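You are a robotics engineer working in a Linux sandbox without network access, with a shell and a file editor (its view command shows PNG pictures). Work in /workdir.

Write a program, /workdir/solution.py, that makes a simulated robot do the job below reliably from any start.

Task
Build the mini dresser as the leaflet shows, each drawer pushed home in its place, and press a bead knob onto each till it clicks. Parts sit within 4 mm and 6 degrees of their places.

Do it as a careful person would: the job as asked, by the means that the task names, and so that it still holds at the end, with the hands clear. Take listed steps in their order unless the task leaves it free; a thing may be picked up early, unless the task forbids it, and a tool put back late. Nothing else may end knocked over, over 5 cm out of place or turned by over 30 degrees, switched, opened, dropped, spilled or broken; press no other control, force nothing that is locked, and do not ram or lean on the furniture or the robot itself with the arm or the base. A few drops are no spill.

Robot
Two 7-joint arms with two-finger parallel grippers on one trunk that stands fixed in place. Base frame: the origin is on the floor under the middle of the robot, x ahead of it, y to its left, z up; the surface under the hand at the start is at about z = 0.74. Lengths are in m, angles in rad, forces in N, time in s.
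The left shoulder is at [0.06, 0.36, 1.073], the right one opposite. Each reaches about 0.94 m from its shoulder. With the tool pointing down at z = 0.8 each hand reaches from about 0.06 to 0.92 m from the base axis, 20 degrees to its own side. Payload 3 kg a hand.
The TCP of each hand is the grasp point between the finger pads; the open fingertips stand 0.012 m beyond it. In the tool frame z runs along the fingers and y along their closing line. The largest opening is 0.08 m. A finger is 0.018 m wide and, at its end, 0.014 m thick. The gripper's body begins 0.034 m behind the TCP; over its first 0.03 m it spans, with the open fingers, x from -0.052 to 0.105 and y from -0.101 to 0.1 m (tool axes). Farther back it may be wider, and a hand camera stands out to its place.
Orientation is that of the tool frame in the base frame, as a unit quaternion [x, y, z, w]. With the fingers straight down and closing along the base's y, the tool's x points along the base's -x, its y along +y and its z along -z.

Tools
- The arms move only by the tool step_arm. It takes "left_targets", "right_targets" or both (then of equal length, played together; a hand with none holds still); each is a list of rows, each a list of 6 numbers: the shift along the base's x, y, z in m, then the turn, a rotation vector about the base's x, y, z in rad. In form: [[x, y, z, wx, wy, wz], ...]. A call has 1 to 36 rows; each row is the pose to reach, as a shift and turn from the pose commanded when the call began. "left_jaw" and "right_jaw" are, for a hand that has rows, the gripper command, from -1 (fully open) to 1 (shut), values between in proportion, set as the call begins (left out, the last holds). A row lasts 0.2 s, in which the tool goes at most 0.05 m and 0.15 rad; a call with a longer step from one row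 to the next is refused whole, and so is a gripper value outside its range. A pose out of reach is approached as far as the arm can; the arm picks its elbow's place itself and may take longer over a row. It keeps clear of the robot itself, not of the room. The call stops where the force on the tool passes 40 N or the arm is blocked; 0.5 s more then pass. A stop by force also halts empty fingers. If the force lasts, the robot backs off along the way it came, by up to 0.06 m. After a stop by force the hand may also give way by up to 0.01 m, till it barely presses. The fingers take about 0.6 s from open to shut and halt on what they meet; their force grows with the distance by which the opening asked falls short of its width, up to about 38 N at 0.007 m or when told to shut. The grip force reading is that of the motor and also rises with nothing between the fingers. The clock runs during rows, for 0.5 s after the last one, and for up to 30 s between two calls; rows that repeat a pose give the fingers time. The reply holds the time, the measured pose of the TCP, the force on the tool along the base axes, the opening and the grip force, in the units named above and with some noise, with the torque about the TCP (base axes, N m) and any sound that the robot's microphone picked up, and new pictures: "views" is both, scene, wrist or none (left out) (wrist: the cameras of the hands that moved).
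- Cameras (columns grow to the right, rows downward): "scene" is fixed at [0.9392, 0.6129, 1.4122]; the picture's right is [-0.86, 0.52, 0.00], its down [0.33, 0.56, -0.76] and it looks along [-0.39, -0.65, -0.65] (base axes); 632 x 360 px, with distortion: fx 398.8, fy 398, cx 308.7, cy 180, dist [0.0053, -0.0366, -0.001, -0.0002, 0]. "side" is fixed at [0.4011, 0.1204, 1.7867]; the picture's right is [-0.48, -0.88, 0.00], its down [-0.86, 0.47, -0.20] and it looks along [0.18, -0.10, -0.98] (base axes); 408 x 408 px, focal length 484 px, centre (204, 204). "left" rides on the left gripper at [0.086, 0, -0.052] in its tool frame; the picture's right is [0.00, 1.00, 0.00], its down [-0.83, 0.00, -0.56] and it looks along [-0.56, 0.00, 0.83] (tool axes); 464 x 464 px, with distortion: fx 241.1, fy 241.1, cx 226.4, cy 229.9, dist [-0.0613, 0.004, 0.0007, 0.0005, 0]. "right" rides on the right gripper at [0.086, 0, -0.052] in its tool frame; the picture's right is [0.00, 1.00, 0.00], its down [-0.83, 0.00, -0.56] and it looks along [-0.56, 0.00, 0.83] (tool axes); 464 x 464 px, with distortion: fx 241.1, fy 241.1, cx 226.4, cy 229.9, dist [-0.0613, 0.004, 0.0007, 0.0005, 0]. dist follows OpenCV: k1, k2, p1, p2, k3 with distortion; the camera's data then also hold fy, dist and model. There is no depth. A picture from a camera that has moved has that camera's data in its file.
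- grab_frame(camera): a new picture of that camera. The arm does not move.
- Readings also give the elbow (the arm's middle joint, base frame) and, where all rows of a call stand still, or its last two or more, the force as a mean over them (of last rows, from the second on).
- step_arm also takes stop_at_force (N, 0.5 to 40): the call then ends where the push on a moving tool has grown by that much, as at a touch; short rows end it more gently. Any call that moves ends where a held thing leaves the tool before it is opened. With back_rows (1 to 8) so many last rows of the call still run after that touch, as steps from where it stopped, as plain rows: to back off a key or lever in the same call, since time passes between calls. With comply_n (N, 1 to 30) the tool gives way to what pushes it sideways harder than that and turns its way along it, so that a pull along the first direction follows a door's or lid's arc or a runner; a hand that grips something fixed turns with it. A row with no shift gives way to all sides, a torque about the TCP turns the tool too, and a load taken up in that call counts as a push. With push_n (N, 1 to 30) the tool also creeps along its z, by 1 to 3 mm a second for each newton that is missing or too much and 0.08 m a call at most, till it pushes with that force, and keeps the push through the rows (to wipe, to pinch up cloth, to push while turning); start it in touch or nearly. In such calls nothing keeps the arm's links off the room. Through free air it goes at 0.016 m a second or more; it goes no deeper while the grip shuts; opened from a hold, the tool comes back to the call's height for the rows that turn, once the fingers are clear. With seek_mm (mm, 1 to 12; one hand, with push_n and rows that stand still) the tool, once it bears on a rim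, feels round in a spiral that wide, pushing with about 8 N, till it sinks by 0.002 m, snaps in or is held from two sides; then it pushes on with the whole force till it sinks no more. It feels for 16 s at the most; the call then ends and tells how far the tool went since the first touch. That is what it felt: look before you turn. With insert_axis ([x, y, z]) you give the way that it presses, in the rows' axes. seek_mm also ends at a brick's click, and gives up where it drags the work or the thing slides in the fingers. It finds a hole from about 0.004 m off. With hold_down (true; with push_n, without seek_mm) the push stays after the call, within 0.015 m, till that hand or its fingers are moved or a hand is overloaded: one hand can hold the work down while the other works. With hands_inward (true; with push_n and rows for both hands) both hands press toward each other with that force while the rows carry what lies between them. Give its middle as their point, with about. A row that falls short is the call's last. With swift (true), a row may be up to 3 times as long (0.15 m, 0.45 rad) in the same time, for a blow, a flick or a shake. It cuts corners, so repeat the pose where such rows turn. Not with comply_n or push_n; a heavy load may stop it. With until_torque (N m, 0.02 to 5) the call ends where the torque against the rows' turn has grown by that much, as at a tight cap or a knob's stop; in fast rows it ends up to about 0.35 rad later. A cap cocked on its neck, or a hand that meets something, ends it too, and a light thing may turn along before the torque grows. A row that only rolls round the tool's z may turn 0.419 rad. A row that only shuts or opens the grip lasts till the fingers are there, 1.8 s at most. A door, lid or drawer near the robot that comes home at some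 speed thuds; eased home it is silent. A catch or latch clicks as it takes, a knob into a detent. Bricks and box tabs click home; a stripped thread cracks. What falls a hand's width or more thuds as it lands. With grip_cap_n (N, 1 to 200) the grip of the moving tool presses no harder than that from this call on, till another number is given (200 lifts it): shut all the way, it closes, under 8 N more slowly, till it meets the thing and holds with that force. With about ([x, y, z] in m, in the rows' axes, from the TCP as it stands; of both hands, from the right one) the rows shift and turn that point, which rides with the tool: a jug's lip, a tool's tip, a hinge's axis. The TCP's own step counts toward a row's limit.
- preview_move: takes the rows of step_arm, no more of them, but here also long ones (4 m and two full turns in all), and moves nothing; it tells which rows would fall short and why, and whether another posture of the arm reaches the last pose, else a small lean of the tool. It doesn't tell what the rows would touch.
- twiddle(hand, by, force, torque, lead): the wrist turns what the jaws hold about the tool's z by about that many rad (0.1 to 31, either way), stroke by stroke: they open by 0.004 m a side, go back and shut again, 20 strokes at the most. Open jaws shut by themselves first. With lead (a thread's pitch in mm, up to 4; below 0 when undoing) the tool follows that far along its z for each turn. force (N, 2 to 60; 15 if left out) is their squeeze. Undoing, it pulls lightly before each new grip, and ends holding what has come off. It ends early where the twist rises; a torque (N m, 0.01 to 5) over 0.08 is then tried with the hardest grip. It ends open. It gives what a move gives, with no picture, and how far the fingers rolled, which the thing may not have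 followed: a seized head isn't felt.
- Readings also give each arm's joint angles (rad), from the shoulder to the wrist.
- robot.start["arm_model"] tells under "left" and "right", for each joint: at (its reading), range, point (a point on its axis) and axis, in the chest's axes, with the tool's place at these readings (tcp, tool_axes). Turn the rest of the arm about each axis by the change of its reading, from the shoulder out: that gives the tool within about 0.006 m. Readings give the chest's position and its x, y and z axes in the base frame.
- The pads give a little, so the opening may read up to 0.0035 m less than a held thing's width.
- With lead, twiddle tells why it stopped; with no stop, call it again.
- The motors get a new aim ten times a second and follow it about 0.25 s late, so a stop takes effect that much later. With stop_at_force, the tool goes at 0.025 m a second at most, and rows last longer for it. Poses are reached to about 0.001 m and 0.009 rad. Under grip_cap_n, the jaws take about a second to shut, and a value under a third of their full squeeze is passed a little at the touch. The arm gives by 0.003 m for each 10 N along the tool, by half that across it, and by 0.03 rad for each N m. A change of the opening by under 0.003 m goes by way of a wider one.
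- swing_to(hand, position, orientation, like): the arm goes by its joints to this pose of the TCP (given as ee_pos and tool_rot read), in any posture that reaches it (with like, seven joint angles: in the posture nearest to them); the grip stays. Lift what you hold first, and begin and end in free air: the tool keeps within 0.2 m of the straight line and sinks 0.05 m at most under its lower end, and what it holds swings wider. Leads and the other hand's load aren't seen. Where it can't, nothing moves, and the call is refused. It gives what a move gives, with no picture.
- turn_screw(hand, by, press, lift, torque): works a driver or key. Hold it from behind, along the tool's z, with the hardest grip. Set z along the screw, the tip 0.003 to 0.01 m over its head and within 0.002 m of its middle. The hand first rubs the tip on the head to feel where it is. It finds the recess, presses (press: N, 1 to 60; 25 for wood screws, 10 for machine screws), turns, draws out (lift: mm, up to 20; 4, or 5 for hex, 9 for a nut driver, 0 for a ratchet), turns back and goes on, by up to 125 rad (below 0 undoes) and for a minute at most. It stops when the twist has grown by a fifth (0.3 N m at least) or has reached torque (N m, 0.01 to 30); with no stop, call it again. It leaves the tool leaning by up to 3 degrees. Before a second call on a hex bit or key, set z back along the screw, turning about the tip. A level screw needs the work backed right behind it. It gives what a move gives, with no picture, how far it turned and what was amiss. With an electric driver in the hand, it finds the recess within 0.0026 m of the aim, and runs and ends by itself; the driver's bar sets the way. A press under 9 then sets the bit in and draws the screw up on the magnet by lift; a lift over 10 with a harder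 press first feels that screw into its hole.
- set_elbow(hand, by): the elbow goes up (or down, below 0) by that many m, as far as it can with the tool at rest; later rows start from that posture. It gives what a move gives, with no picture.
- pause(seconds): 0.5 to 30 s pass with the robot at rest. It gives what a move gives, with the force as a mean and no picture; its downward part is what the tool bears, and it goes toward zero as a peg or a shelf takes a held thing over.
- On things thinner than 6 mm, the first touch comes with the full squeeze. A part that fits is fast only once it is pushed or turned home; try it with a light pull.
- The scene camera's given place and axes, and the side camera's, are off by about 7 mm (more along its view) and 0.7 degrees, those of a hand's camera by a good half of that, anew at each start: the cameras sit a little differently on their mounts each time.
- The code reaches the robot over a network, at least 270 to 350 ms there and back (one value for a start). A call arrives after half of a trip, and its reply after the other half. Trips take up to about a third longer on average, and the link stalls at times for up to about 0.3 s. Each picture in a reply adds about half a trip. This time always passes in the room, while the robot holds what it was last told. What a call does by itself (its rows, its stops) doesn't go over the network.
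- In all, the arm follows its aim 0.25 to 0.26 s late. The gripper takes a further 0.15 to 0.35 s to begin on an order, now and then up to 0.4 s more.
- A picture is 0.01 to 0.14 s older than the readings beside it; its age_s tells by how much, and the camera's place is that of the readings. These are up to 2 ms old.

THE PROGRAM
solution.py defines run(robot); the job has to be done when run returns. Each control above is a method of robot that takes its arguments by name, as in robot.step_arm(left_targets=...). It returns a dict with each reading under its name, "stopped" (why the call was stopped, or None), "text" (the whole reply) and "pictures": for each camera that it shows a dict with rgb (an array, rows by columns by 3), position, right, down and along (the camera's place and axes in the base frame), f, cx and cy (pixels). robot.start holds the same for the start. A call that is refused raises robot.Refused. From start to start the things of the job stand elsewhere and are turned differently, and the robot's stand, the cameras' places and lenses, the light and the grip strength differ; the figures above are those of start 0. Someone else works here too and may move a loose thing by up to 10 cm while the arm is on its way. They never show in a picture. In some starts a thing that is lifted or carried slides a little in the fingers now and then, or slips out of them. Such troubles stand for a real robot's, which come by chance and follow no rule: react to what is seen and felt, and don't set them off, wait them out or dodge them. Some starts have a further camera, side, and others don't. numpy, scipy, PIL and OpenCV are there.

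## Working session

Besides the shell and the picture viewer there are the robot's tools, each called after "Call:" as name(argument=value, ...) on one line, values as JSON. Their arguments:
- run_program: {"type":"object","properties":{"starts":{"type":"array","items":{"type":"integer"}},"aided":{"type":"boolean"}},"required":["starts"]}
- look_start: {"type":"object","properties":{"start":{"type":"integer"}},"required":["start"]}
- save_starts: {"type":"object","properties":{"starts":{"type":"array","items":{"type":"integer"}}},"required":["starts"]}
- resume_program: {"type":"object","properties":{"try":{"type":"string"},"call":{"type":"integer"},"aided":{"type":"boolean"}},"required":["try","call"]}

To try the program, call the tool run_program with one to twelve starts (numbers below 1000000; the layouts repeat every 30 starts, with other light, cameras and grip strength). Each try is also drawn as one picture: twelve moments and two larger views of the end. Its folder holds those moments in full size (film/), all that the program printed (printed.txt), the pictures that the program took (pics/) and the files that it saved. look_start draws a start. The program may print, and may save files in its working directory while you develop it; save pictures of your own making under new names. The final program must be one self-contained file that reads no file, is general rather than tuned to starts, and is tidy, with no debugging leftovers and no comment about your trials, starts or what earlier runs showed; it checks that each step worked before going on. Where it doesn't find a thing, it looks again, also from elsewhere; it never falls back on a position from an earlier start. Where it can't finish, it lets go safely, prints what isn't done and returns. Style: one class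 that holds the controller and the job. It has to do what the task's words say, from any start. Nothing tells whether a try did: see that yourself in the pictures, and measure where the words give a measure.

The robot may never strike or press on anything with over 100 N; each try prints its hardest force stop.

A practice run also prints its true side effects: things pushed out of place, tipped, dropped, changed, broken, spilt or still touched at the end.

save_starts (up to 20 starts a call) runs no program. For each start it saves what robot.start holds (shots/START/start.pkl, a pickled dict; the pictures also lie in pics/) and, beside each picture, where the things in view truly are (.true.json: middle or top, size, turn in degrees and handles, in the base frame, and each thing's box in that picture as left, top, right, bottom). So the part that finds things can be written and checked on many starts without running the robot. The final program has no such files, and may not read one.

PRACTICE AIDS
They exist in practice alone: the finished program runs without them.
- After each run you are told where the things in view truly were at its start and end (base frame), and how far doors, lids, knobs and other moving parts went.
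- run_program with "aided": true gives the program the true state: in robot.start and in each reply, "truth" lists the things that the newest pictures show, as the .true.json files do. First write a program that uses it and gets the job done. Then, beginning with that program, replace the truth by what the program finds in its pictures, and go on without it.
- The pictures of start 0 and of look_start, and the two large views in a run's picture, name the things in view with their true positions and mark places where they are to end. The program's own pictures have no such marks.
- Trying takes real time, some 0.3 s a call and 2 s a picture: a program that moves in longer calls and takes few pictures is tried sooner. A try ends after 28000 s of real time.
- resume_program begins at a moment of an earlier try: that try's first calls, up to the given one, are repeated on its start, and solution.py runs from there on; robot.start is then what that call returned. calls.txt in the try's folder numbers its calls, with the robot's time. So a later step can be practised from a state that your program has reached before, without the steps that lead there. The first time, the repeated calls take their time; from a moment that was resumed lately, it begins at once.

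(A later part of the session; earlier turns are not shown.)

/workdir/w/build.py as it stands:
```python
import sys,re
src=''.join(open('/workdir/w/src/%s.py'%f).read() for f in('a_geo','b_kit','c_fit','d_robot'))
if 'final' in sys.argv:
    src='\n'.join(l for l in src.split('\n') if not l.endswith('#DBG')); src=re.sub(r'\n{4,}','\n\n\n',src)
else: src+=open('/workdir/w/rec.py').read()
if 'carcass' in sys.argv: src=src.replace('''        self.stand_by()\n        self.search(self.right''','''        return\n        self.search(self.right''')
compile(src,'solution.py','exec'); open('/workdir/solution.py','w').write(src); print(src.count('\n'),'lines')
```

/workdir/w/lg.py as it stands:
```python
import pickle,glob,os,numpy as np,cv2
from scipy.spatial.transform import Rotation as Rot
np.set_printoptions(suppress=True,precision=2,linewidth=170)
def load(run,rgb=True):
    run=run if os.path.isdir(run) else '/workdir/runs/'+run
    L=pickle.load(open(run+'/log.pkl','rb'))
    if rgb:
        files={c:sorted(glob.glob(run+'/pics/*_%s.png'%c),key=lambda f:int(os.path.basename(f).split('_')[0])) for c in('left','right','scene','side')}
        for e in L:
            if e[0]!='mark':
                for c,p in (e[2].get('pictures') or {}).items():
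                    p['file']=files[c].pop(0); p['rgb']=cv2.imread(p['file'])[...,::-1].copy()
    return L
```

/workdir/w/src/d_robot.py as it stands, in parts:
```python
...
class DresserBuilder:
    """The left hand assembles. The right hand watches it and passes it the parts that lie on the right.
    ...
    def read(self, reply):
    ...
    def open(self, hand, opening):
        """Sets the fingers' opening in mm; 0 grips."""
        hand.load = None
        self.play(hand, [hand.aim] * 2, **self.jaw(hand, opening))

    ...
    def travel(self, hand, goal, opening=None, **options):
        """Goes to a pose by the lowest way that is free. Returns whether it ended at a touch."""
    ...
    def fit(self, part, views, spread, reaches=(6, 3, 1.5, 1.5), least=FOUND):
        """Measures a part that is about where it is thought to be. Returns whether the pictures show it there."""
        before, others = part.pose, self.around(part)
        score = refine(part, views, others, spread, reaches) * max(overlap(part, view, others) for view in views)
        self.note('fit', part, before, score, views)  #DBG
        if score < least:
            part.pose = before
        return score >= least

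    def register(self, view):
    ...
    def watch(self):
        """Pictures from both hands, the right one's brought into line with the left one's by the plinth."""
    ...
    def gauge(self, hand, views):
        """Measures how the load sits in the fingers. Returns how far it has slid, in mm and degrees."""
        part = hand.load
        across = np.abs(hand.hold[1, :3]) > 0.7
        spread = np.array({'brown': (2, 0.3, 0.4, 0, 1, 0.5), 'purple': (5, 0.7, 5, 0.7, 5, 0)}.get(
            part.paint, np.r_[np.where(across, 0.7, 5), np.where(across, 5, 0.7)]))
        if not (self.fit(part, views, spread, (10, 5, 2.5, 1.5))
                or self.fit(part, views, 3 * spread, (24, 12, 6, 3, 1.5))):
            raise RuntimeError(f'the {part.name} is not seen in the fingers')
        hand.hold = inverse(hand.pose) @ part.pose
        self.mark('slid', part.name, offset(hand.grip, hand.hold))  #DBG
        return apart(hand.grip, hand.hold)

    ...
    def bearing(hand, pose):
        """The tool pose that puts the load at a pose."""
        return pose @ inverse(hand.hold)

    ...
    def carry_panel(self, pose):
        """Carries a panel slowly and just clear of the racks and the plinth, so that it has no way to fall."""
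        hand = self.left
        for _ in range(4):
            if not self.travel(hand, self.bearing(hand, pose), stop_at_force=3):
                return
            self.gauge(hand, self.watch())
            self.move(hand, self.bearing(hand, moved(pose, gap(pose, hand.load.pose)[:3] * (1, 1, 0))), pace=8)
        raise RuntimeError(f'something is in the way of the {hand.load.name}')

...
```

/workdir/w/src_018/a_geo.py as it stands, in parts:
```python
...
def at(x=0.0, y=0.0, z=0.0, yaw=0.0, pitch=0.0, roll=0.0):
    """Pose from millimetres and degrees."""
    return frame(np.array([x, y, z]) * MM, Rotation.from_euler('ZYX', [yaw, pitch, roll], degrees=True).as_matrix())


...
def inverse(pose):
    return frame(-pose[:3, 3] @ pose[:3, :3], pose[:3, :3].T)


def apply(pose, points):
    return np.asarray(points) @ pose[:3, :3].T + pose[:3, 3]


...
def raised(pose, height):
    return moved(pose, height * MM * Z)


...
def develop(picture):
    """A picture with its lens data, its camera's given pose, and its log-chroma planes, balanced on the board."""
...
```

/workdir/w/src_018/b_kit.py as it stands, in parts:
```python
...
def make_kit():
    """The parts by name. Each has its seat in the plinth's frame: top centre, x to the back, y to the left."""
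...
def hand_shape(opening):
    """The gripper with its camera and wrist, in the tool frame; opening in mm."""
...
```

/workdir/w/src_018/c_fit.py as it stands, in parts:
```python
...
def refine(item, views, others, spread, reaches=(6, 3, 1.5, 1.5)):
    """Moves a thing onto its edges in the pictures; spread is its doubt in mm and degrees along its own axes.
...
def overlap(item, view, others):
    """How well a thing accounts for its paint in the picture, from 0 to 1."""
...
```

View /workdir/w/o.png

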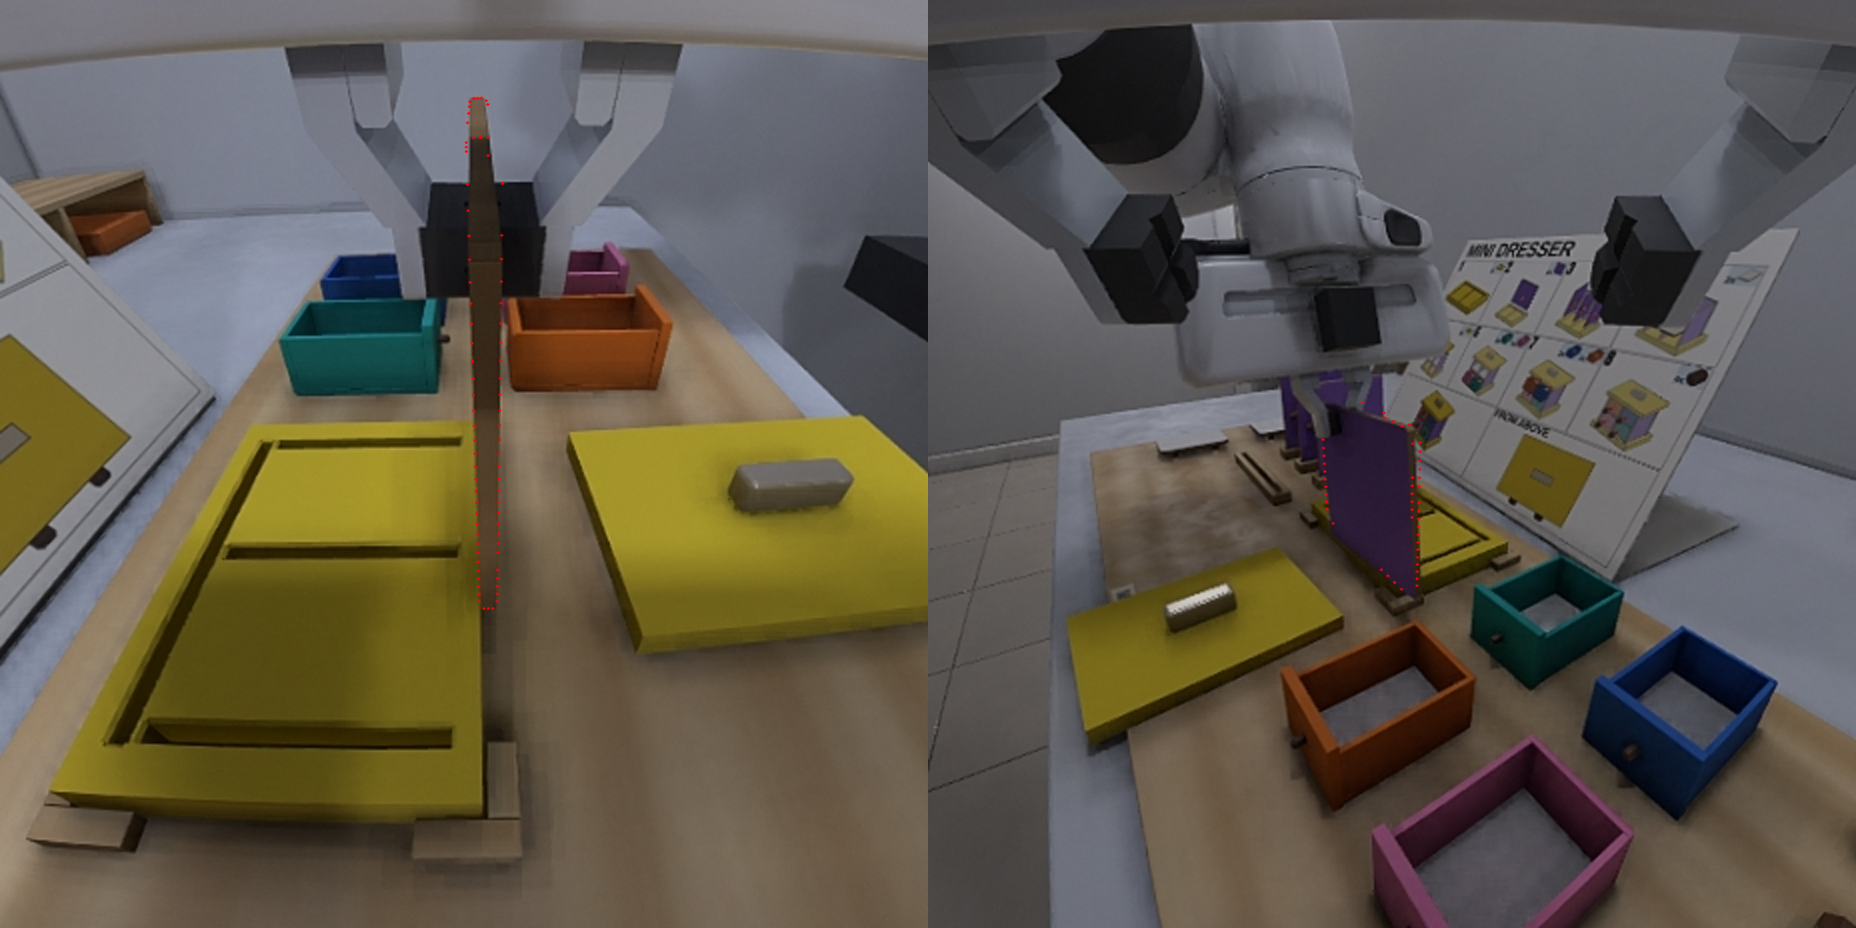

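```bash
cd /workdir/w && ls /workdir/runs | tr '\n' ' ' && nproc && cat > t20.py <<'EOF'
# collect all gauge events (views, prior, others, truth) from aided runs
import sys
from vt import *
out=[]
for run in sorted(os.listdir('/workdir/runs')):
    if run[:3] not in sys.argv[1:]: continue
    try: L=load(run,False)
    except Exception as e: print(run,e); continue
    files={c:sorted(glob.glob('/workdir/runs/%s/pics/*_%s.png'%(run,c)),key=lambda f:int(os.path.basename(f).split('_')[0])) for c in('left','right')}
    pics={}; V={}; fits=[]; truth={}; hand=None; last=None
    for e in L:
        if e[0]!='mark':
            if 'time_s' in e[2]: last=e[2]
            for c,p in (e[2].get('pictures') or {}).items():
                if c in files: pics[c]=(p,files[c].pop(0),e[2].get('truth'))
            continue
        a=e[2]
        if a[0]=='view': V[a[1]]=dict(p=pics[a[2]][0],f=pics[a[2]][1],truth=pics[a[2]][2],camera=a[3],blind=a[4])
        elif a[0]=='anchor': V[a[1]]['camera']=a[2]
        elif a[0]=='fit': fits.append(a)
        elif a[0]=='slid':
            f=fits[-1]; g=fits[-2] if fits[-2][1]==f[1] and fits[-2][5]==f[5] and fits[-2][4]<0.3 else f
            out.append(dict(run=run,name=f[1],prior=g[2],pose=f[3],score=f[4],views=[dict(V[n],n=n) for n in f[5]],others=f[6],slid=a[2],hand=V[f[5][0]]['blind'][0][0]))
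pickle.dump(out,open('gauges.pkl','wb'))
K=make_kit()
for g in out:
    k=K[g['name']]; c=apply(g['pose'],(k.corners.min(0)+k.corners.max(0))/2); tr=g['views'][0]['truth']
    if not tr: continue
    t=min(tr,key=lambda t:np.linalg.norm(t['centre']-c)); err=(c-t['centre'])*1e3
    g['t']=t
    if abs(g['slid']).max()>3.5 or abs(err).max()>2.5 or g['score']<0.45: print(g['run'],g['name'],[v['n'] for v in g['views']],'%.2f'%g['score'],np.round(g['slid'],1),np.round(err,1),t['name'])
print(len(out))
EOF
python t20.py 016 017 018 019
```

```text
003_start0 004_start0 005_start5 006_start0 007_start0 008_start0 009_start0 010_start0 011_start0 011_start1 011_start2 011_start3 011_start4 011_start6 012_start32 012_start33 012_start35 012_start37 012_start40 012_start43 012_start46 012_start49 012_start51 012_start52 012_start56 012_start57 013_start60 013_start62 013_start63 013_start65 013_start73 013_start81 014_start21 015_start21 016_start103 016_start109 016_start111 016_start92 016_start95 016_start98 017_start122 017_start125 017_start128 017_start139 017_start141 017_start142 018_start150 018_start152 018_start153 018_start156 018_start157 018_start161 018_start163 018_start165 018_start170 018_start175 018_start176 018_start179 019_start153 019_start156 019_start183 019_start186 019_start60 019_start95 2
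016_start103 right panel [28, 29] 0.77 [-3.7 -0.1  2.3 -0.1  1.1  0. ] [ 0.5 -0.4 -0.3] side panel
016_start92 top [65, 66] 0.62 [ 0.4  0.   0.2 -0.2 -0.   0.1] [-0.3  0.  -3.1] dresser top
016_start92 pink knob [90] 0.59 [-0.8 -0.2 -0.1  0.   0.2  0.2] [-0.2 -0.7 -2.6] bead knob
016_start92 orange knob [98] 0.31 [ 0.6 -0.2 -0.1  0.  -0.4 -0. ] [ 2.5 -0.8  3.8] bead knob
016_start92 blue knob [104] 0.74 [-0.2 -0.2 -0.1 -0.   0.  -0. ] [ 0.5 -0.1 -2.6] bead knob
016_start95 right panel [21, 22] 0.81 [ -4.3   1.6 -14.2   1.5   0.3  -0.1] [ 0.5 -0.1  0.2] side panel
016_start95 right panel [23, 24] 0.88 [ -4.2   0.8 -16.    0.4   0.2  -0. ] [ 1.4 -0.1 -1.4] side panel
016_start95 pink drawer [58] 0.66 [ -7.6  -0.2 -19.8   0.2   0.4   0.2] [ 1.   0.  -0.8] card drawer
016_start95 blue knob [89] 0.65 [-0.2 -0.2  0.   0.   0.2  0.1] [-0.6 -0.1 -2.6] bead knob
017_start128 right panel [25, 26] 0.79 [ 4.  -0.4 -0.7 -0.2  0.2 -0.5] [ 0.4 -0.3  0.6] side panel
017_start128 right panel [27, 28] 0.72 [ 3.8 -0.3 -0.5 -0.   0.2 -0.3] [ 1.  -0.5  1.4] side panel
017_start128 right panel [29, 30] 0.78 [ 4.1 -0.1 -1.5 -0.4  0.3 -0. ] [ 0.3 -0.4  0.3] side panel
017_start128 right panel [31, 32] 0.77 [ 4.2 -0.3 -1.1 -0.3 -0.1 -0.3] [ 0.5 -0.   0.9] side panel
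017_start128 right panel [33, 34] 0.75 [ 4.1 -0.1 -1.5 -0.3  0.3 -0.1] [ 0.3  0.4 -0.2] side panel
017_start141 top [51, 52] 0.53 [-0.4 -0.7 -4.3 -0.   0.7 -0. ] [ 0.2 -0.9  1.5] dresser top
017_start142 left panel [46, 47] 0.43 [ 0.3  0.5 -0.3  0.   0.6  0.3] [ 0.8  0.  -0.2] side panel
017_start142 left panel [54, 55] 0.39 [-0.   1.   0.2 -0.1  0.6  1.1] [1.  1.6 0.5] side panel
017_start142 left panel [74, 75] 0.44 [ 0.2  1.  -0.1 -0.1  0.3  1.1] [ 0.9  1.2 -0.2] side panel
017_start142 left panel [82, 83] 0.40 [ 0.1  0.9 -0.2 -0.1  0.5  1. ] [1.2 0.8 0.5] side panel
017_start142 left panel [102, 103] 0.42 [ 0.1  1.1 -0.1 -0.1  0.4  1.3] [0.8 1.  0.6] side panel
017_start142 blue drawer [143] 0.71 [ -3.    0.  -14.3  -0.2   1.4   0.9] [ 0.3 -0.  -0.3] card drawer
017_start142 pink knob [150] 0.40 [-0.3 -0.2 -0.3  0.  -0.1  0. ] [ 0.1  0.  -0.6] bead knob
018_start156 middle panel [28, 29] 0.74 [ -4.7   0.1 -14.3  -0.3   5.9  -0. ] [ 0.8 -0.   0.9] middle panel
018_start157 teal drawer [61] 0.62 [ -5.1   0.6 -18.2   0.3   2.8   1.5] [-0.4 -0.3  0.5] card drawer
018_start163 left shelf [43, 44] 0.31 [ 11.7   0.  -10.6  -0.6   5.7  -1.2] [11.   0.6  0.5] card shelf
018_start163 left shelf [45, 46] 0.85 [  1.4   0.5 -10.2  -0.2  10.2  -0.6] [0.9 0.6 0.6] card shelf
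018_start163 top [53, 54] 0.70 [ 0.8  1.  -5.5 -0.4 -1.1 -0. ] [ 0.3  1.2 -1.1] dresser top
018_start163 pink drawer [60] 0.63 [ -7.1  -2.3 -17.5   0.3   5.2  -2.5] [-0.1 -0.3  0.9] card drawer
019_start153 left panel [33, 34] 0.55 [ -5.5   0.6 -14.5   0.5  10.2  -0. ] [0.4 0.2 4.2] side panel
019_start153 left panel [35, 36] 0.62 [ -5.7   0.8 -17.6   0.5   7.8  -0. ] [0.8 0.5 0.6] side panel
019_start153 left panel [37, 38] 0.63 [ -5.3   0.5 -18.4   0.2   8.1   0. ] [1.  0.6 0.5] side panel
019_start183 left panel [31, 32] 0.37 [-0.5  0.3  0.7 -0.2  0.7 -0. ] [ 0.4  0.7 -0.7] side panel
019_start186 middle panel [26, 27] 0.41 [-0.4  0.1  1.  -0.3  1.   0. ] [ 0.4 -0.4 -0.2] middle panel
019_start60 back panel [18, 19] 0.57 [ 2.7  0.  -8.   0.1 -5.9 -0. ] [ 0.3 -5.5  5.5] wide panel
019_start60 back panel [20, 21] 0.48 [ 4.   0.5 -7.8  0.6 -6.   0. ] [-0.1 -3.4  6.5] wide panel
019_start60 back panel [22, 23] 0.47 [ 5.8  0.3 -7.5  0.5 -6.1  0. ] [ 0.6 -1.5  6.4] wide panel
019_start60 back panel [24, 25] 0.51 [ 8.   0.5 -7.1  0.8 -6.1  0. ] [-0.8  0.5  6.2] wide panel
019_start60 back panel [26, 27] 0.48 [ 7.8  0.6 -7.2  0.9 -6.1  0. ] [0.2 0.5 6.1] wide panel
019_start60 back panel [28, 29] 0.51 [ 7.8  0.6 -7.1  1.  -6.1  0. ] [-0.5  0.8  6.3] wide panel
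019_start60 back panel [30, 31] 0.53 [ 7.5  0.7 -7.1  1.1 -6.   0.1] [-0.2  0.1  6.3] wide panel
019_start60 back panel [32, 33] 0.48 [ 7.1  0.7 -7.   1.1 -5.9  0.1] [-0.2  0.4  6.2] wide panel
019_start60 back panel [34, 35] 0.49 [ 7.4  0.6 -6.9  0.9 -5.9  0. ] [-0.4  0.6  6.1] wide panel
019_start60 back panel [36, 37] 0.48 [ 7.3  0.6 -6.9  1.  -5.9  0. ] [-0.4  0.5  6.1] wide panel
019_start60 back panel [38, 39] 0.49 [ 7.2  0.7 -6.9  1.1 -5.9  0.1] [-0.2 -0.1  6. ] wide panel
019_start60 back panel [40, 41] 0.44 [ 5.6  0.7 -7.8  1.  -5.2  0.1] [-0.6 -1.2  6. ] wide panel
019_start60 back panel [42, 43] 0.51 [ 7.6  0.8 -7.7  1.2 -5.   0.1] [0.2 0.5 5.7] wide panel
019_start60 back panel [44, 45] 0.53 [ 7.   0.9 -9.7  1.3 -3.4  0.1] [-0.2 -0.1  3.5] wide panel
019_start60 back panel [46, 47] 0.62 [  6.9   0.8 -10.6   1.2  -2.1   0.1] [ 0.  -0.2  2.1] wide panel
019_start60 back panel [48, 49] 0.57 [  6.8   1.  -10.    1.4  -3.    0.1] [-0.4  0.1  3.4] wide panel
019_start60 back panel [50, 51] 0.61 [  7.3   0.9 -10.6   1.4  -1.8   0.1] [-0.2 -0.5  2.8] wide panel
019_start60 back panel [52, 53] 0.75 [  7.5   0.9 -12.6   1.3   0.3   0.1] [0.1 0.4 1. ] wide panel
019_start60 back panel [54, 55] 0.81 [  7.   -0.1 -11.8   0.2  -0.5   0.1] [ 0.1 -0.1  1.9] wide panel
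019_start60 left panel [71, 72] 0.43 [-0.6  0.1  1.4  0.1  1.8 -0. ] [ 0.9 -0.3  0.9] side panel
482
```

```bash
cd /workdir/w && cat > t21.py <<'EOF'
import sys,time
from vt import *
from multiprocessing import Pool
G=pickle.load(open('gauges.pkl','rb'))
def mk(v):
    p=dict(v['p'],rgb=cv2.imread(v['f'])[...,::-1].copy()); V=develop(p); V.camera=v['camera']
    for pose,o in v['blind']: b=copy(hand_shape(round(o))); b.pose=pose; V.blind.append(b)
    return V
def fit(part,views,others,spread,reaches):
    return refine(part,views,others,spread,reaches)*max(overlap(part,v,others) for v in views)
def job(i):
    g=G[i]; K=make_kit(); tr=g['views'][0]['truth']
    if not tr: return None
    part=K[g['name']]
    for k,p in g['others'].items(): K[k].pose=p
    others=[k for k in K.values() if k.pose is not None and k is not part]
    views=[mk(v) for v in g['views']]
    hold=inverse(g['hand'])@g['prior']; across=np.abs(hold[1,:3])>0.7
    spread=np.array({'brown': (2, 0.3, 0.4, 0, 1, 0.5), 'purple': (5, 0.7, 5, 0.7, 5, 0)}.get(part.paint, np.r_[np.where(across, 0.7, 5), np.where(across, 5, 0.7)]))
    def err(pose):
        c=apply(pose,(part.corners.min(0)+part.corners.max(0))/2); t=min(tr,key=lambda t:np.linalg.norm(t['centre']-c)); return (c-t['centre'])*1e3
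    res=[]
    for drop in (0,8,16,26):
        part.pose=raised(g['prior'],-drop); s=fit(part,views,others,spread,(10,5,2.5,1.5)); e1=err(part.pose)
        s2=fit(part,views,others,spread,(5,2.5,1.5))
        res.append((s,e1,s2,err(part.pose)))
    return i,res,err(g['pose'])
if __name__=='__main__':
    idx=[i for i,g in enumerate(G) if 'knob' not in g['name'] and (abs(g['slid']).max()>3.5 or g['score']<0.6 or i%6==0)]
    print(len(idx))
    with Pool(2) as P: R=[r for r in P.map(job,idx) if r]
    pickle.dump(R,open('t21.pkl','wb'))
    for i,res,e0 in R:
        g=G[i]; b=max(res,key=lambda r:r[0]); b2=max(res,key=lambda r:r[2])
        if max(np.linalg.norm(x) for x in(e0,b[1],b2[3]))>2.2 or abs(g['slid']).max()>5:
            print(g['run'],g['name'],g['views'][0]['n'],'%.2f %.1f'%(g['score'],np.linalg.norm(e0)),' | '.join('%.2f %.1f > %.2f %.1f'%(r[0],np.linalg.norm(r[1]),r[2],np.linalg.norm(r[3])) for r in res))
EOF
time python t21.py
```

```text
169
016_start103 back panel 16 0.74 1.4 0.74 1.7 > 0.74 1.8 | 0.73 2.0 > 0.74 1.8 | 0.78 2.3 > 0.74 1.8 | 0.45 24.4 > 0.51 16.7
016_start92 top 65 0.62 3.1 0.62 3.1 > 0.62 3.1 | 0.62 3.1 > 0.62 3.1 | 0.15 14.7 > 0.14 14.7 | 0.10 26.9 > 0.10 27.1
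016_start95 right panel 21 0.81 0.6 0.83 0.6 > 0.83 0.7 | 0.82 0.7 > 0.82 0.7 | 0.81 0.7 > 0.82 0.7 | 0.79 0.7 > 0.82 0.7
016_start95 right panel 23 0.88 2.0 0.86 1.9 > 0.88 1.9 | 0.88 1.9 > 0.88 1.9 | 0.88 2.0 > 0.88 1.9 | 0.82 2.0 > 0.88 1.9
016_start95 pink drawer 58 0.66 1.3 0.66 1.3 > 0.62 1.4 | 0.28 12.5 > 0.29 12.5 | 0.27 10.8 > 0.27 10.8 | 0.39 4.9 > 0.39 4.8
017_start139 left panel 35 0.60 2.6 0.66 1.7 > 0.63 1.7 | 0.66 1.7 > 0.63 1.7 | 0.66 1.7 > 0.63 1.7 | 0.30 27.0 > 0.20 32.3
017_start142 back panel 19 0.56 2.3 0.51 1.2 > 0.52 1.3 | 0.52 1.5 > 0.51 1.3 | 0.50 1.2 > 0.50 1.4 | 0.31 19.9 > 0.32 18.9
017_start142 left panel 56 0.48 2.0 0.43 2.3 > 0.43 2.3 | 0.43 2.2 > 0.43 2.3 | 0.44 2.3 > 0.43 2.3 | 0.22 27.8 > 0.22 27.9
017_start142 blue drawer 143 0.71 0.5 0.71 0.5 > 0.71 0.8 | 0.73 1.0 > 0.72 1.1 | 0.73 1.1 > 0.72 1.1 | 0.70 0.8 > 0.70 0.8
018_start150 orange drawer 68 0.53 0.7 0.53 0.7 > 0.52 0.6 | 0.49 0.6 > 0.50 0.6 | 0.63 2.3 > 0.67 1.3 | 0.50 2.2 > 0.63 1.2
018_start156 middle panel 28 0.74 1.2 0.74 1.2 > 0.73 1.1 | 0.74 1.1 > 0.74 1.1 | 0.74 1.1 > 0.74 1.1 | 0.75 1.1 > 0.74 1.1
018_start157 teal drawer 61 0.62 0.7 0.62 0.7 > 0.75 1.3 | 0.40 9.2 > 0.41 9.2 | 0.36 9.1 > 0.40 9.2 | 0.74 1.3 > 0.74 1.3
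018_start161 right shelf 37 0.82 2.3 0.82 2.3 > 0.80 3.4 | 0.07 15.1 > 0.08 18.1 | 0.15 15.7 > 0.17 17.4 | 0.01 28.9 > 0.01 28.9
018_start163 right panel 21 0.62 2.4 0.62 2.4 > 0.62 2.4 | 0.71 1.4 > 0.69 1.6 | 0.71 1.3 > 0.69 1.6 | 0.37 19.7 > 0.45 9.7
018_start163 left shelf 43 0.31 11.1 0.19 10.7 > 0.27 10.0 | 0.29 2.1 > 0.31 2.6 | 0.27 19.0 > 0.27 22.4 | 0.19 10.2 > 0.22 18.7
018_start163 left shelf 45 0.85 1.2 0.85 1.2 > 0.88 1.2 | 0.42 3.7 > 0.42 4.8 | 0.06 18.9 > 0.08 19.4 | 0.00 36.0 > 0.00 37.5
018_start163 top 53 0.70 1.7 0.70 1.7 > 0.70 1.7 | 0.70 1.7 > 0.70 1.7 | 0.71 1.7 > 0.69 1.7 | 0.13 21.6 > 0.13 21.6
018_start163 pink drawer 60 0.63 1.0 0.63 1.0 > 0.71 1.3 | 0.19 10.9 > 0.20 11.2 | 0.23 10.2 > 0.23 10.1 | 0.71 1.3 > 0.71 1.3
018_start170 pink drawer 54 0.57 1.8 0.57 1.8 > 0.62 1.8 | 0.68 2.5 > 0.59 1.8 | 0.28 3.8 > 0.35 2.4 | 0.35 5.0 > 0.33 5.1
019_start153 left panel 33 0.55 4.2 0.55 4.2 > 0.51 3.5 | 0.51 3.7 > 0.53 3.0 | 0.58 2.0 > 0.63 0.2 | 0.44 3.7 > 0.45 3.7
019_start153 left panel 35 0.62 1.1 0.62 1.1 > 0.61 1.1 | 0.65 1.3 > 0.62 1.1 | 0.61 1.2 > 0.62 1.1 | 0.29 16.4 > 0.29 16.4
019_start153 left panel 37 0.63 1.2 0.63 1.2 > 0.64 1.2 | 0.64 1.2 > 0.64 1.2 | 0.65 1.2 > 0.66 1.2 | 0.25 16.0 > 0.58 1.4
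019_start60 back panel 18 0.57 7.7 0.57 7.7 > 0.58 7.7 | 0.52 7.0 > 0.52 7.0 | 0.78 1.3 > 0.78 1.3 | 0.77 1.4 > 0.78 1.3
019_start60 back panel 20 0.48 7.4 0.48 7.4 > 0.48 7.4 | 0.80 1.9 > 0.79 1.9 | 0.86 1.0 > 0.85 1.0 | 0.81 1.2 > 0.85 1.0
019_start60 back panel 22 0.47 6.6 0.47 6.6 > 0.53 6.6 | 0.80 1.0 > 0.81 0.9 | 0.80 0.9 > 0.81 0.9 | 0.75 1.7 > 0.76 1.7
019_start60 back panel 24 0.51 6.3 0.51 6.3 > 0.52 6.3 | 0.76 1.0 > 0.82 0.9 | 0.82 0.9 > 0.82 0.9 | 0.74 1.5 > 0.75 1.5
019_start60 back panel 26 0.48 6.1 0.48 6.1 > 0.48 6.1 | 0.71 1.1 > 0.75 1.2 | 0.81 0.5 > 0.81 0.5 | 0.54 5.9 > 0.78 0.9
019_start60 back panel 28 0.51 6.4 0.51 6.4 > 0.51 6.4 | 0.55 2.4 > 0.55 3.7 | 0.82 0.8 > 0.81 0.8 | 0.40 16.0 > 0.39 16.0
019_start60 back panel 30 0.53 6.3 0.53 6.3 > 0.52 6.3 | 0.57 1.8 > 0.59 2.7 | 0.83 0.4 > 0.83 0.4 | 0.57 5.9 > 0.78 0.7
019_start60 back panel 32 0.48 6.2 0.48 6.2 > 0.49 6.2 | 0.58 1.8 > 0.70 1.3 | 0.80 0.9 > 0.80 0.9 | 0.50 8.1 > 0.55 5.9
019_start60 back panel 34 0.49 6.2 0.49 6.2 > 0.48 6.2 | 0.72 0.8 > 0.80 0.9 | 0.83 0.8 > 0.82 0.8 | 0.50 8.3 > 0.57 6.2
019_start60 back panel 36 0.48 6.2 0.48 6.2 > 0.48 6.2 | 0.66 0.8 > 0.76 1.3 | 0.81 0.9 > 0.81 0.8 | 0.55 6.2 > 0.68 1.7
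019_start60 back panel 38 0.49 6.0 0.49 6.0 > 0.49 6.0 | 0.57 1.9 > 0.64 1.5 | 0.79 0.3 > 0.79 0.3 | 0.37 17.3 > 0.39 17.1
019_start60 back panel 40 0.44 6.2 0.44 6.2 > 0.44 5.9 | 0.59 2.7 > 0.76 1.5 | 0.79 1.3 > 0.79 1.3 | 0.41 15.2 > 0.41 14.5
019_start60 back panel 42 0.51 5.7 0.51 5.7 > 0.52 5.5 | 0.75 1.6 > 0.76 1.6 | 0.80 0.8 > 0.81 0.9 | 0.69 0.7 > 0.81 0.8
019_start60 back panel 44 0.53 3.5 0.53 3.5 > 0.63 2.1 | 0.75 1.2 > 0.75 1.2 | 0.81 0.6 > 0.81 0.6 | 0.37 21.4 > 0.37 21.3
019_start60 back panel 46 0.62 2.1 0.62 2.1 > 0.73 0.8 | 0.81 0.8 > 0.81 0.8 | 0.74 0.8 > 0.74 0.8 | 0.35 24.6 > 0.37 25.4
019_start60 back panel 48 0.57 3.5 0.57 3.5 > 0.76 0.7 | 0.80 0.7 > 0.80 0.7 | 0.78 1.5 > 0.79 1.5 | 0.44 15.2 > 0.47 13.6
019_start60 back panel 50 0.61 2.9 0.61 2.9 > 0.82 0.7 | 0.82 0.7 > 0.82 0.7 | 0.75 1.6 > 0.74 1.7 | 0.36 24.0 > 0.36 24.0
019_start60 back panel 52 0.75 1.1 0.75 1.1 > 0.78 1.0 | 0.78 1.0 > 0.78 1.0 | 0.69 1.2 > 0.70 1.6 | 0.39 24.2 > 0.38 24.1
019_start60 back panel 54 0.81 1.9 0.81 1.9 > 0.81 1.9 | 0.82 1.1 > 0.81 1.9 | 0.81 1.9 > 0.82 1.1 | 0.42 24.0 > 0.42 24.4
real	2m25.900s
user	4m30.624s
sys	0m3.424s
```

```bash
cd /workdir/w && python - <<'EOF'
p='src/d_robot.py'; s=open(p).read()
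def rep(a,b):
    global s
    assert s.count(a)==1,(s.count(a),a); s=s.replace(a,b)
rep('''        """Measures a part that is about where it is thought to be. Returns whether the pictures show it there."""''',
'''        """Measures a part that is about where it is thought to be. Returns a score, 0 if it is not seen there."""''')
rep('''        if score < least:
            part.pose = before
        return score >= least
''','''        if score < least:
            part.pose, score = before, 0
        return score
''')
rep('''        if not (self.fit(part, views, spread, (10, 5, 2.5, 1.5))
                or self.fit(part, views, 3 * spread, (24, 12, 6, 3, 1.5))):
            raise RuntimeError(f'the {part.name} is not seen in the fingers')
        hand.hold''','''        fits = []
        for turn, drop in [(0, 0)] if part.paint == 'brown' else product((0, 9, -9), (0, 8, 16, 26)):
            part.pose = raised(hand.pose @ at(pitch=turn) @ hand.hold, -drop)
            score = self.fit(part, views, spread, (10, 5, 2.5, 1.5))
            fits.append((score * (0.9 if fits else 1), part.pose))
            if fits[-1][0] > 0.66:
                break
        score, part.pose = max(fits, key=lambda pair: pair[0])
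        if not (score or self.fit(part, views, 3 * spread, (24, 12, 6, 3, 1.5))):
            raise RuntimeError(f'the {part.name} is not seen in the fingers')
        hand.hold''')
rep('''        for _ in range(4):
            if not self.travel(hand, self.bearing(hand, pose), stop_at_force=3):
                return
            self.gauge(hand, self.watch())
''','''        for rise in 2, 6, 10, 15:
            if not self.travel(hand, self.bearing(hand, pose), stop_at_force=3):
                return
            self.gauge(hand, self.watch())
            pose = raised(pose, rise)
''')
open(p,'w').write(s)
EOF
cat > t22.py <<'EOF'
import sys,time
from vt import *
from multiprocessing import Pool
exec(''.join(l for l in open('src/d_robot.py') if not l.rstrip().endswith('#DBG')))
G=pickle.load(open('gauges.pkl','rb'))
from t21 import mk
def job(i):
    g=G[i]; K=make_kit(); tr=g['views'][0]['truth']
    if not tr: return None
    part=K[g['name']]
    for k,p in g['others'].items(): K[k].pose=p
    B=DresserBuilder.__new__(DresserBuilder); B.kit=K; part.pose=g['prior']
    hand=SimpleNamespace(pose=g['hand'],load=part,hold=inverse(g['hand'])@g['prior']); hand.grip=hand.hold
    views=[mk(v) for v in g['views']]
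    def err(pose):
        c=apply(pose,(part.corners.min(0)+part.corners.max(0))/2); t=min(tr,key=lambda t:np.linalg.norm(t['centre']-c)); return np.linalg.norm(c-t['centre'])*1e3
    t=time.process_time()
    try: B.gauge(hand,views)
    except RuntimeError: return i,err(g['pose']),99,0
    return i,err(g['pose']),err(part.pose),time.process_time()-t
if __name__=='__main__':
    idx=[i for i,g in enumerate(G) if 'knob' not in g['name'] and (abs(g['slid']).max()>3.5 or g['score']<0.68)]
    print(len(idx))
    with Pool(2) as P: R=[r for r in P.map(job,idx,4) if r]
    for i,e0,e1,t in R:
        g=G[i]
        if e1>2.2 or e1>e0+0.7: print(g['run'],g['name'],g['views'][0]['n'],'%.2f %.1f > %.1f %.1fs'%(g['score'],e0,e1,t))
    a=np.array(R); print(a.mean(0),np.median(a,0))
EOF
time python t22.py
```

```text
222
016_start92 left panel 47 0.67 2.4 > 2.4 0.3s
016_start92 top 65 0.62 3.1 > 3.1 4.3s
017_start142 left panel 56 0.48 2.0 > 2.3 2.8s
017_start142 left panel 108 0.52 1.0 > 1.8 2.7s
018_start150 orange drawer 68 0.53 0.7 > 2.3 3.1s
018_start170 pink drawer 54 0.57 1.8 > 2.5 1.6s
[247.39   1.55   1.13   2.13] [225.5    1.13   1.07   2.39]
real	4m40.841s
user	8m42.631s
sys	0m5.023s
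```

```bash
cd /workdir/w && python - <<'EOF'
p='src/d_robot.py'; s=open(p).read()
def rep(a,b):
    global s
    assert s.count(a)==1,(s.count(a),a); s=s.replace(a,b)
rep('''            fits.append((score * (0.9 if fits else 1), part.pose))
            if fits[-1][0] > 0.66:
''','''            if score and (turn or drop):
                score = 0.88 * self.fit(part, views, spread, (5, 2.5, 1.5))
            fits.append((score, part.pose))
            if score > 0.64:
''')
open(p,'w').write(s)
EOF
time python t22.py; python build.py; timeout 250 python fast.py 0 5 | tail -20
```

```text
222
016_start92 left panel 47 0.67 2.4 > 2.4 0.3s
016_start92 top 65 0.62 3.1 > 3.1 3.8s
017_start142 back panel 17 0.62 2.0 > 2.3 2.9s
017_start142 left panel 56 0.48 2.0 > 2.3 3.0s
017_start142 left panel 108 0.52 1.0 > 1.8 2.8s
[247.39   1.55   1.12   2.34] [225.5    1.13   1.06   2.82]
1346 lines
== 0 ((685, -5), (-175, -28, -176))
The dresser is built.
  calls 440 rows 2246 pics 82 swings 0
   l sing knob 0.026 blue knob [-103  280  190 -180   40    0]
== 5 ((535, 95), (-150, 164, 87))
The dresser is built.
  calls 442 rows 2269 pics 82 swings 0
   l jump -0.532 top [-150  164   53   -3    0    0]
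   l limit j4 0.000 left shelf [-141  279   55    0   14    0]
   l limit j5 0.036 blue knob [ -40  280  190 -180   40    0]
   l q3 -1.669 top [-150  164   73   -3    0    0]
   l sing knob 0.023 blue knob [ -40  280  190 -180   40    0]
   l sing shelf 0.012 left shelf [-141  122   55    0   14    0]
   l sing top 0.023 top [-150  164   53   -3    0    0]
   wall 0.049 survey [ -85 -375  304   28    0    0]
real	4m52.435s
user	9m23.767s
sys	0m4.334s
```

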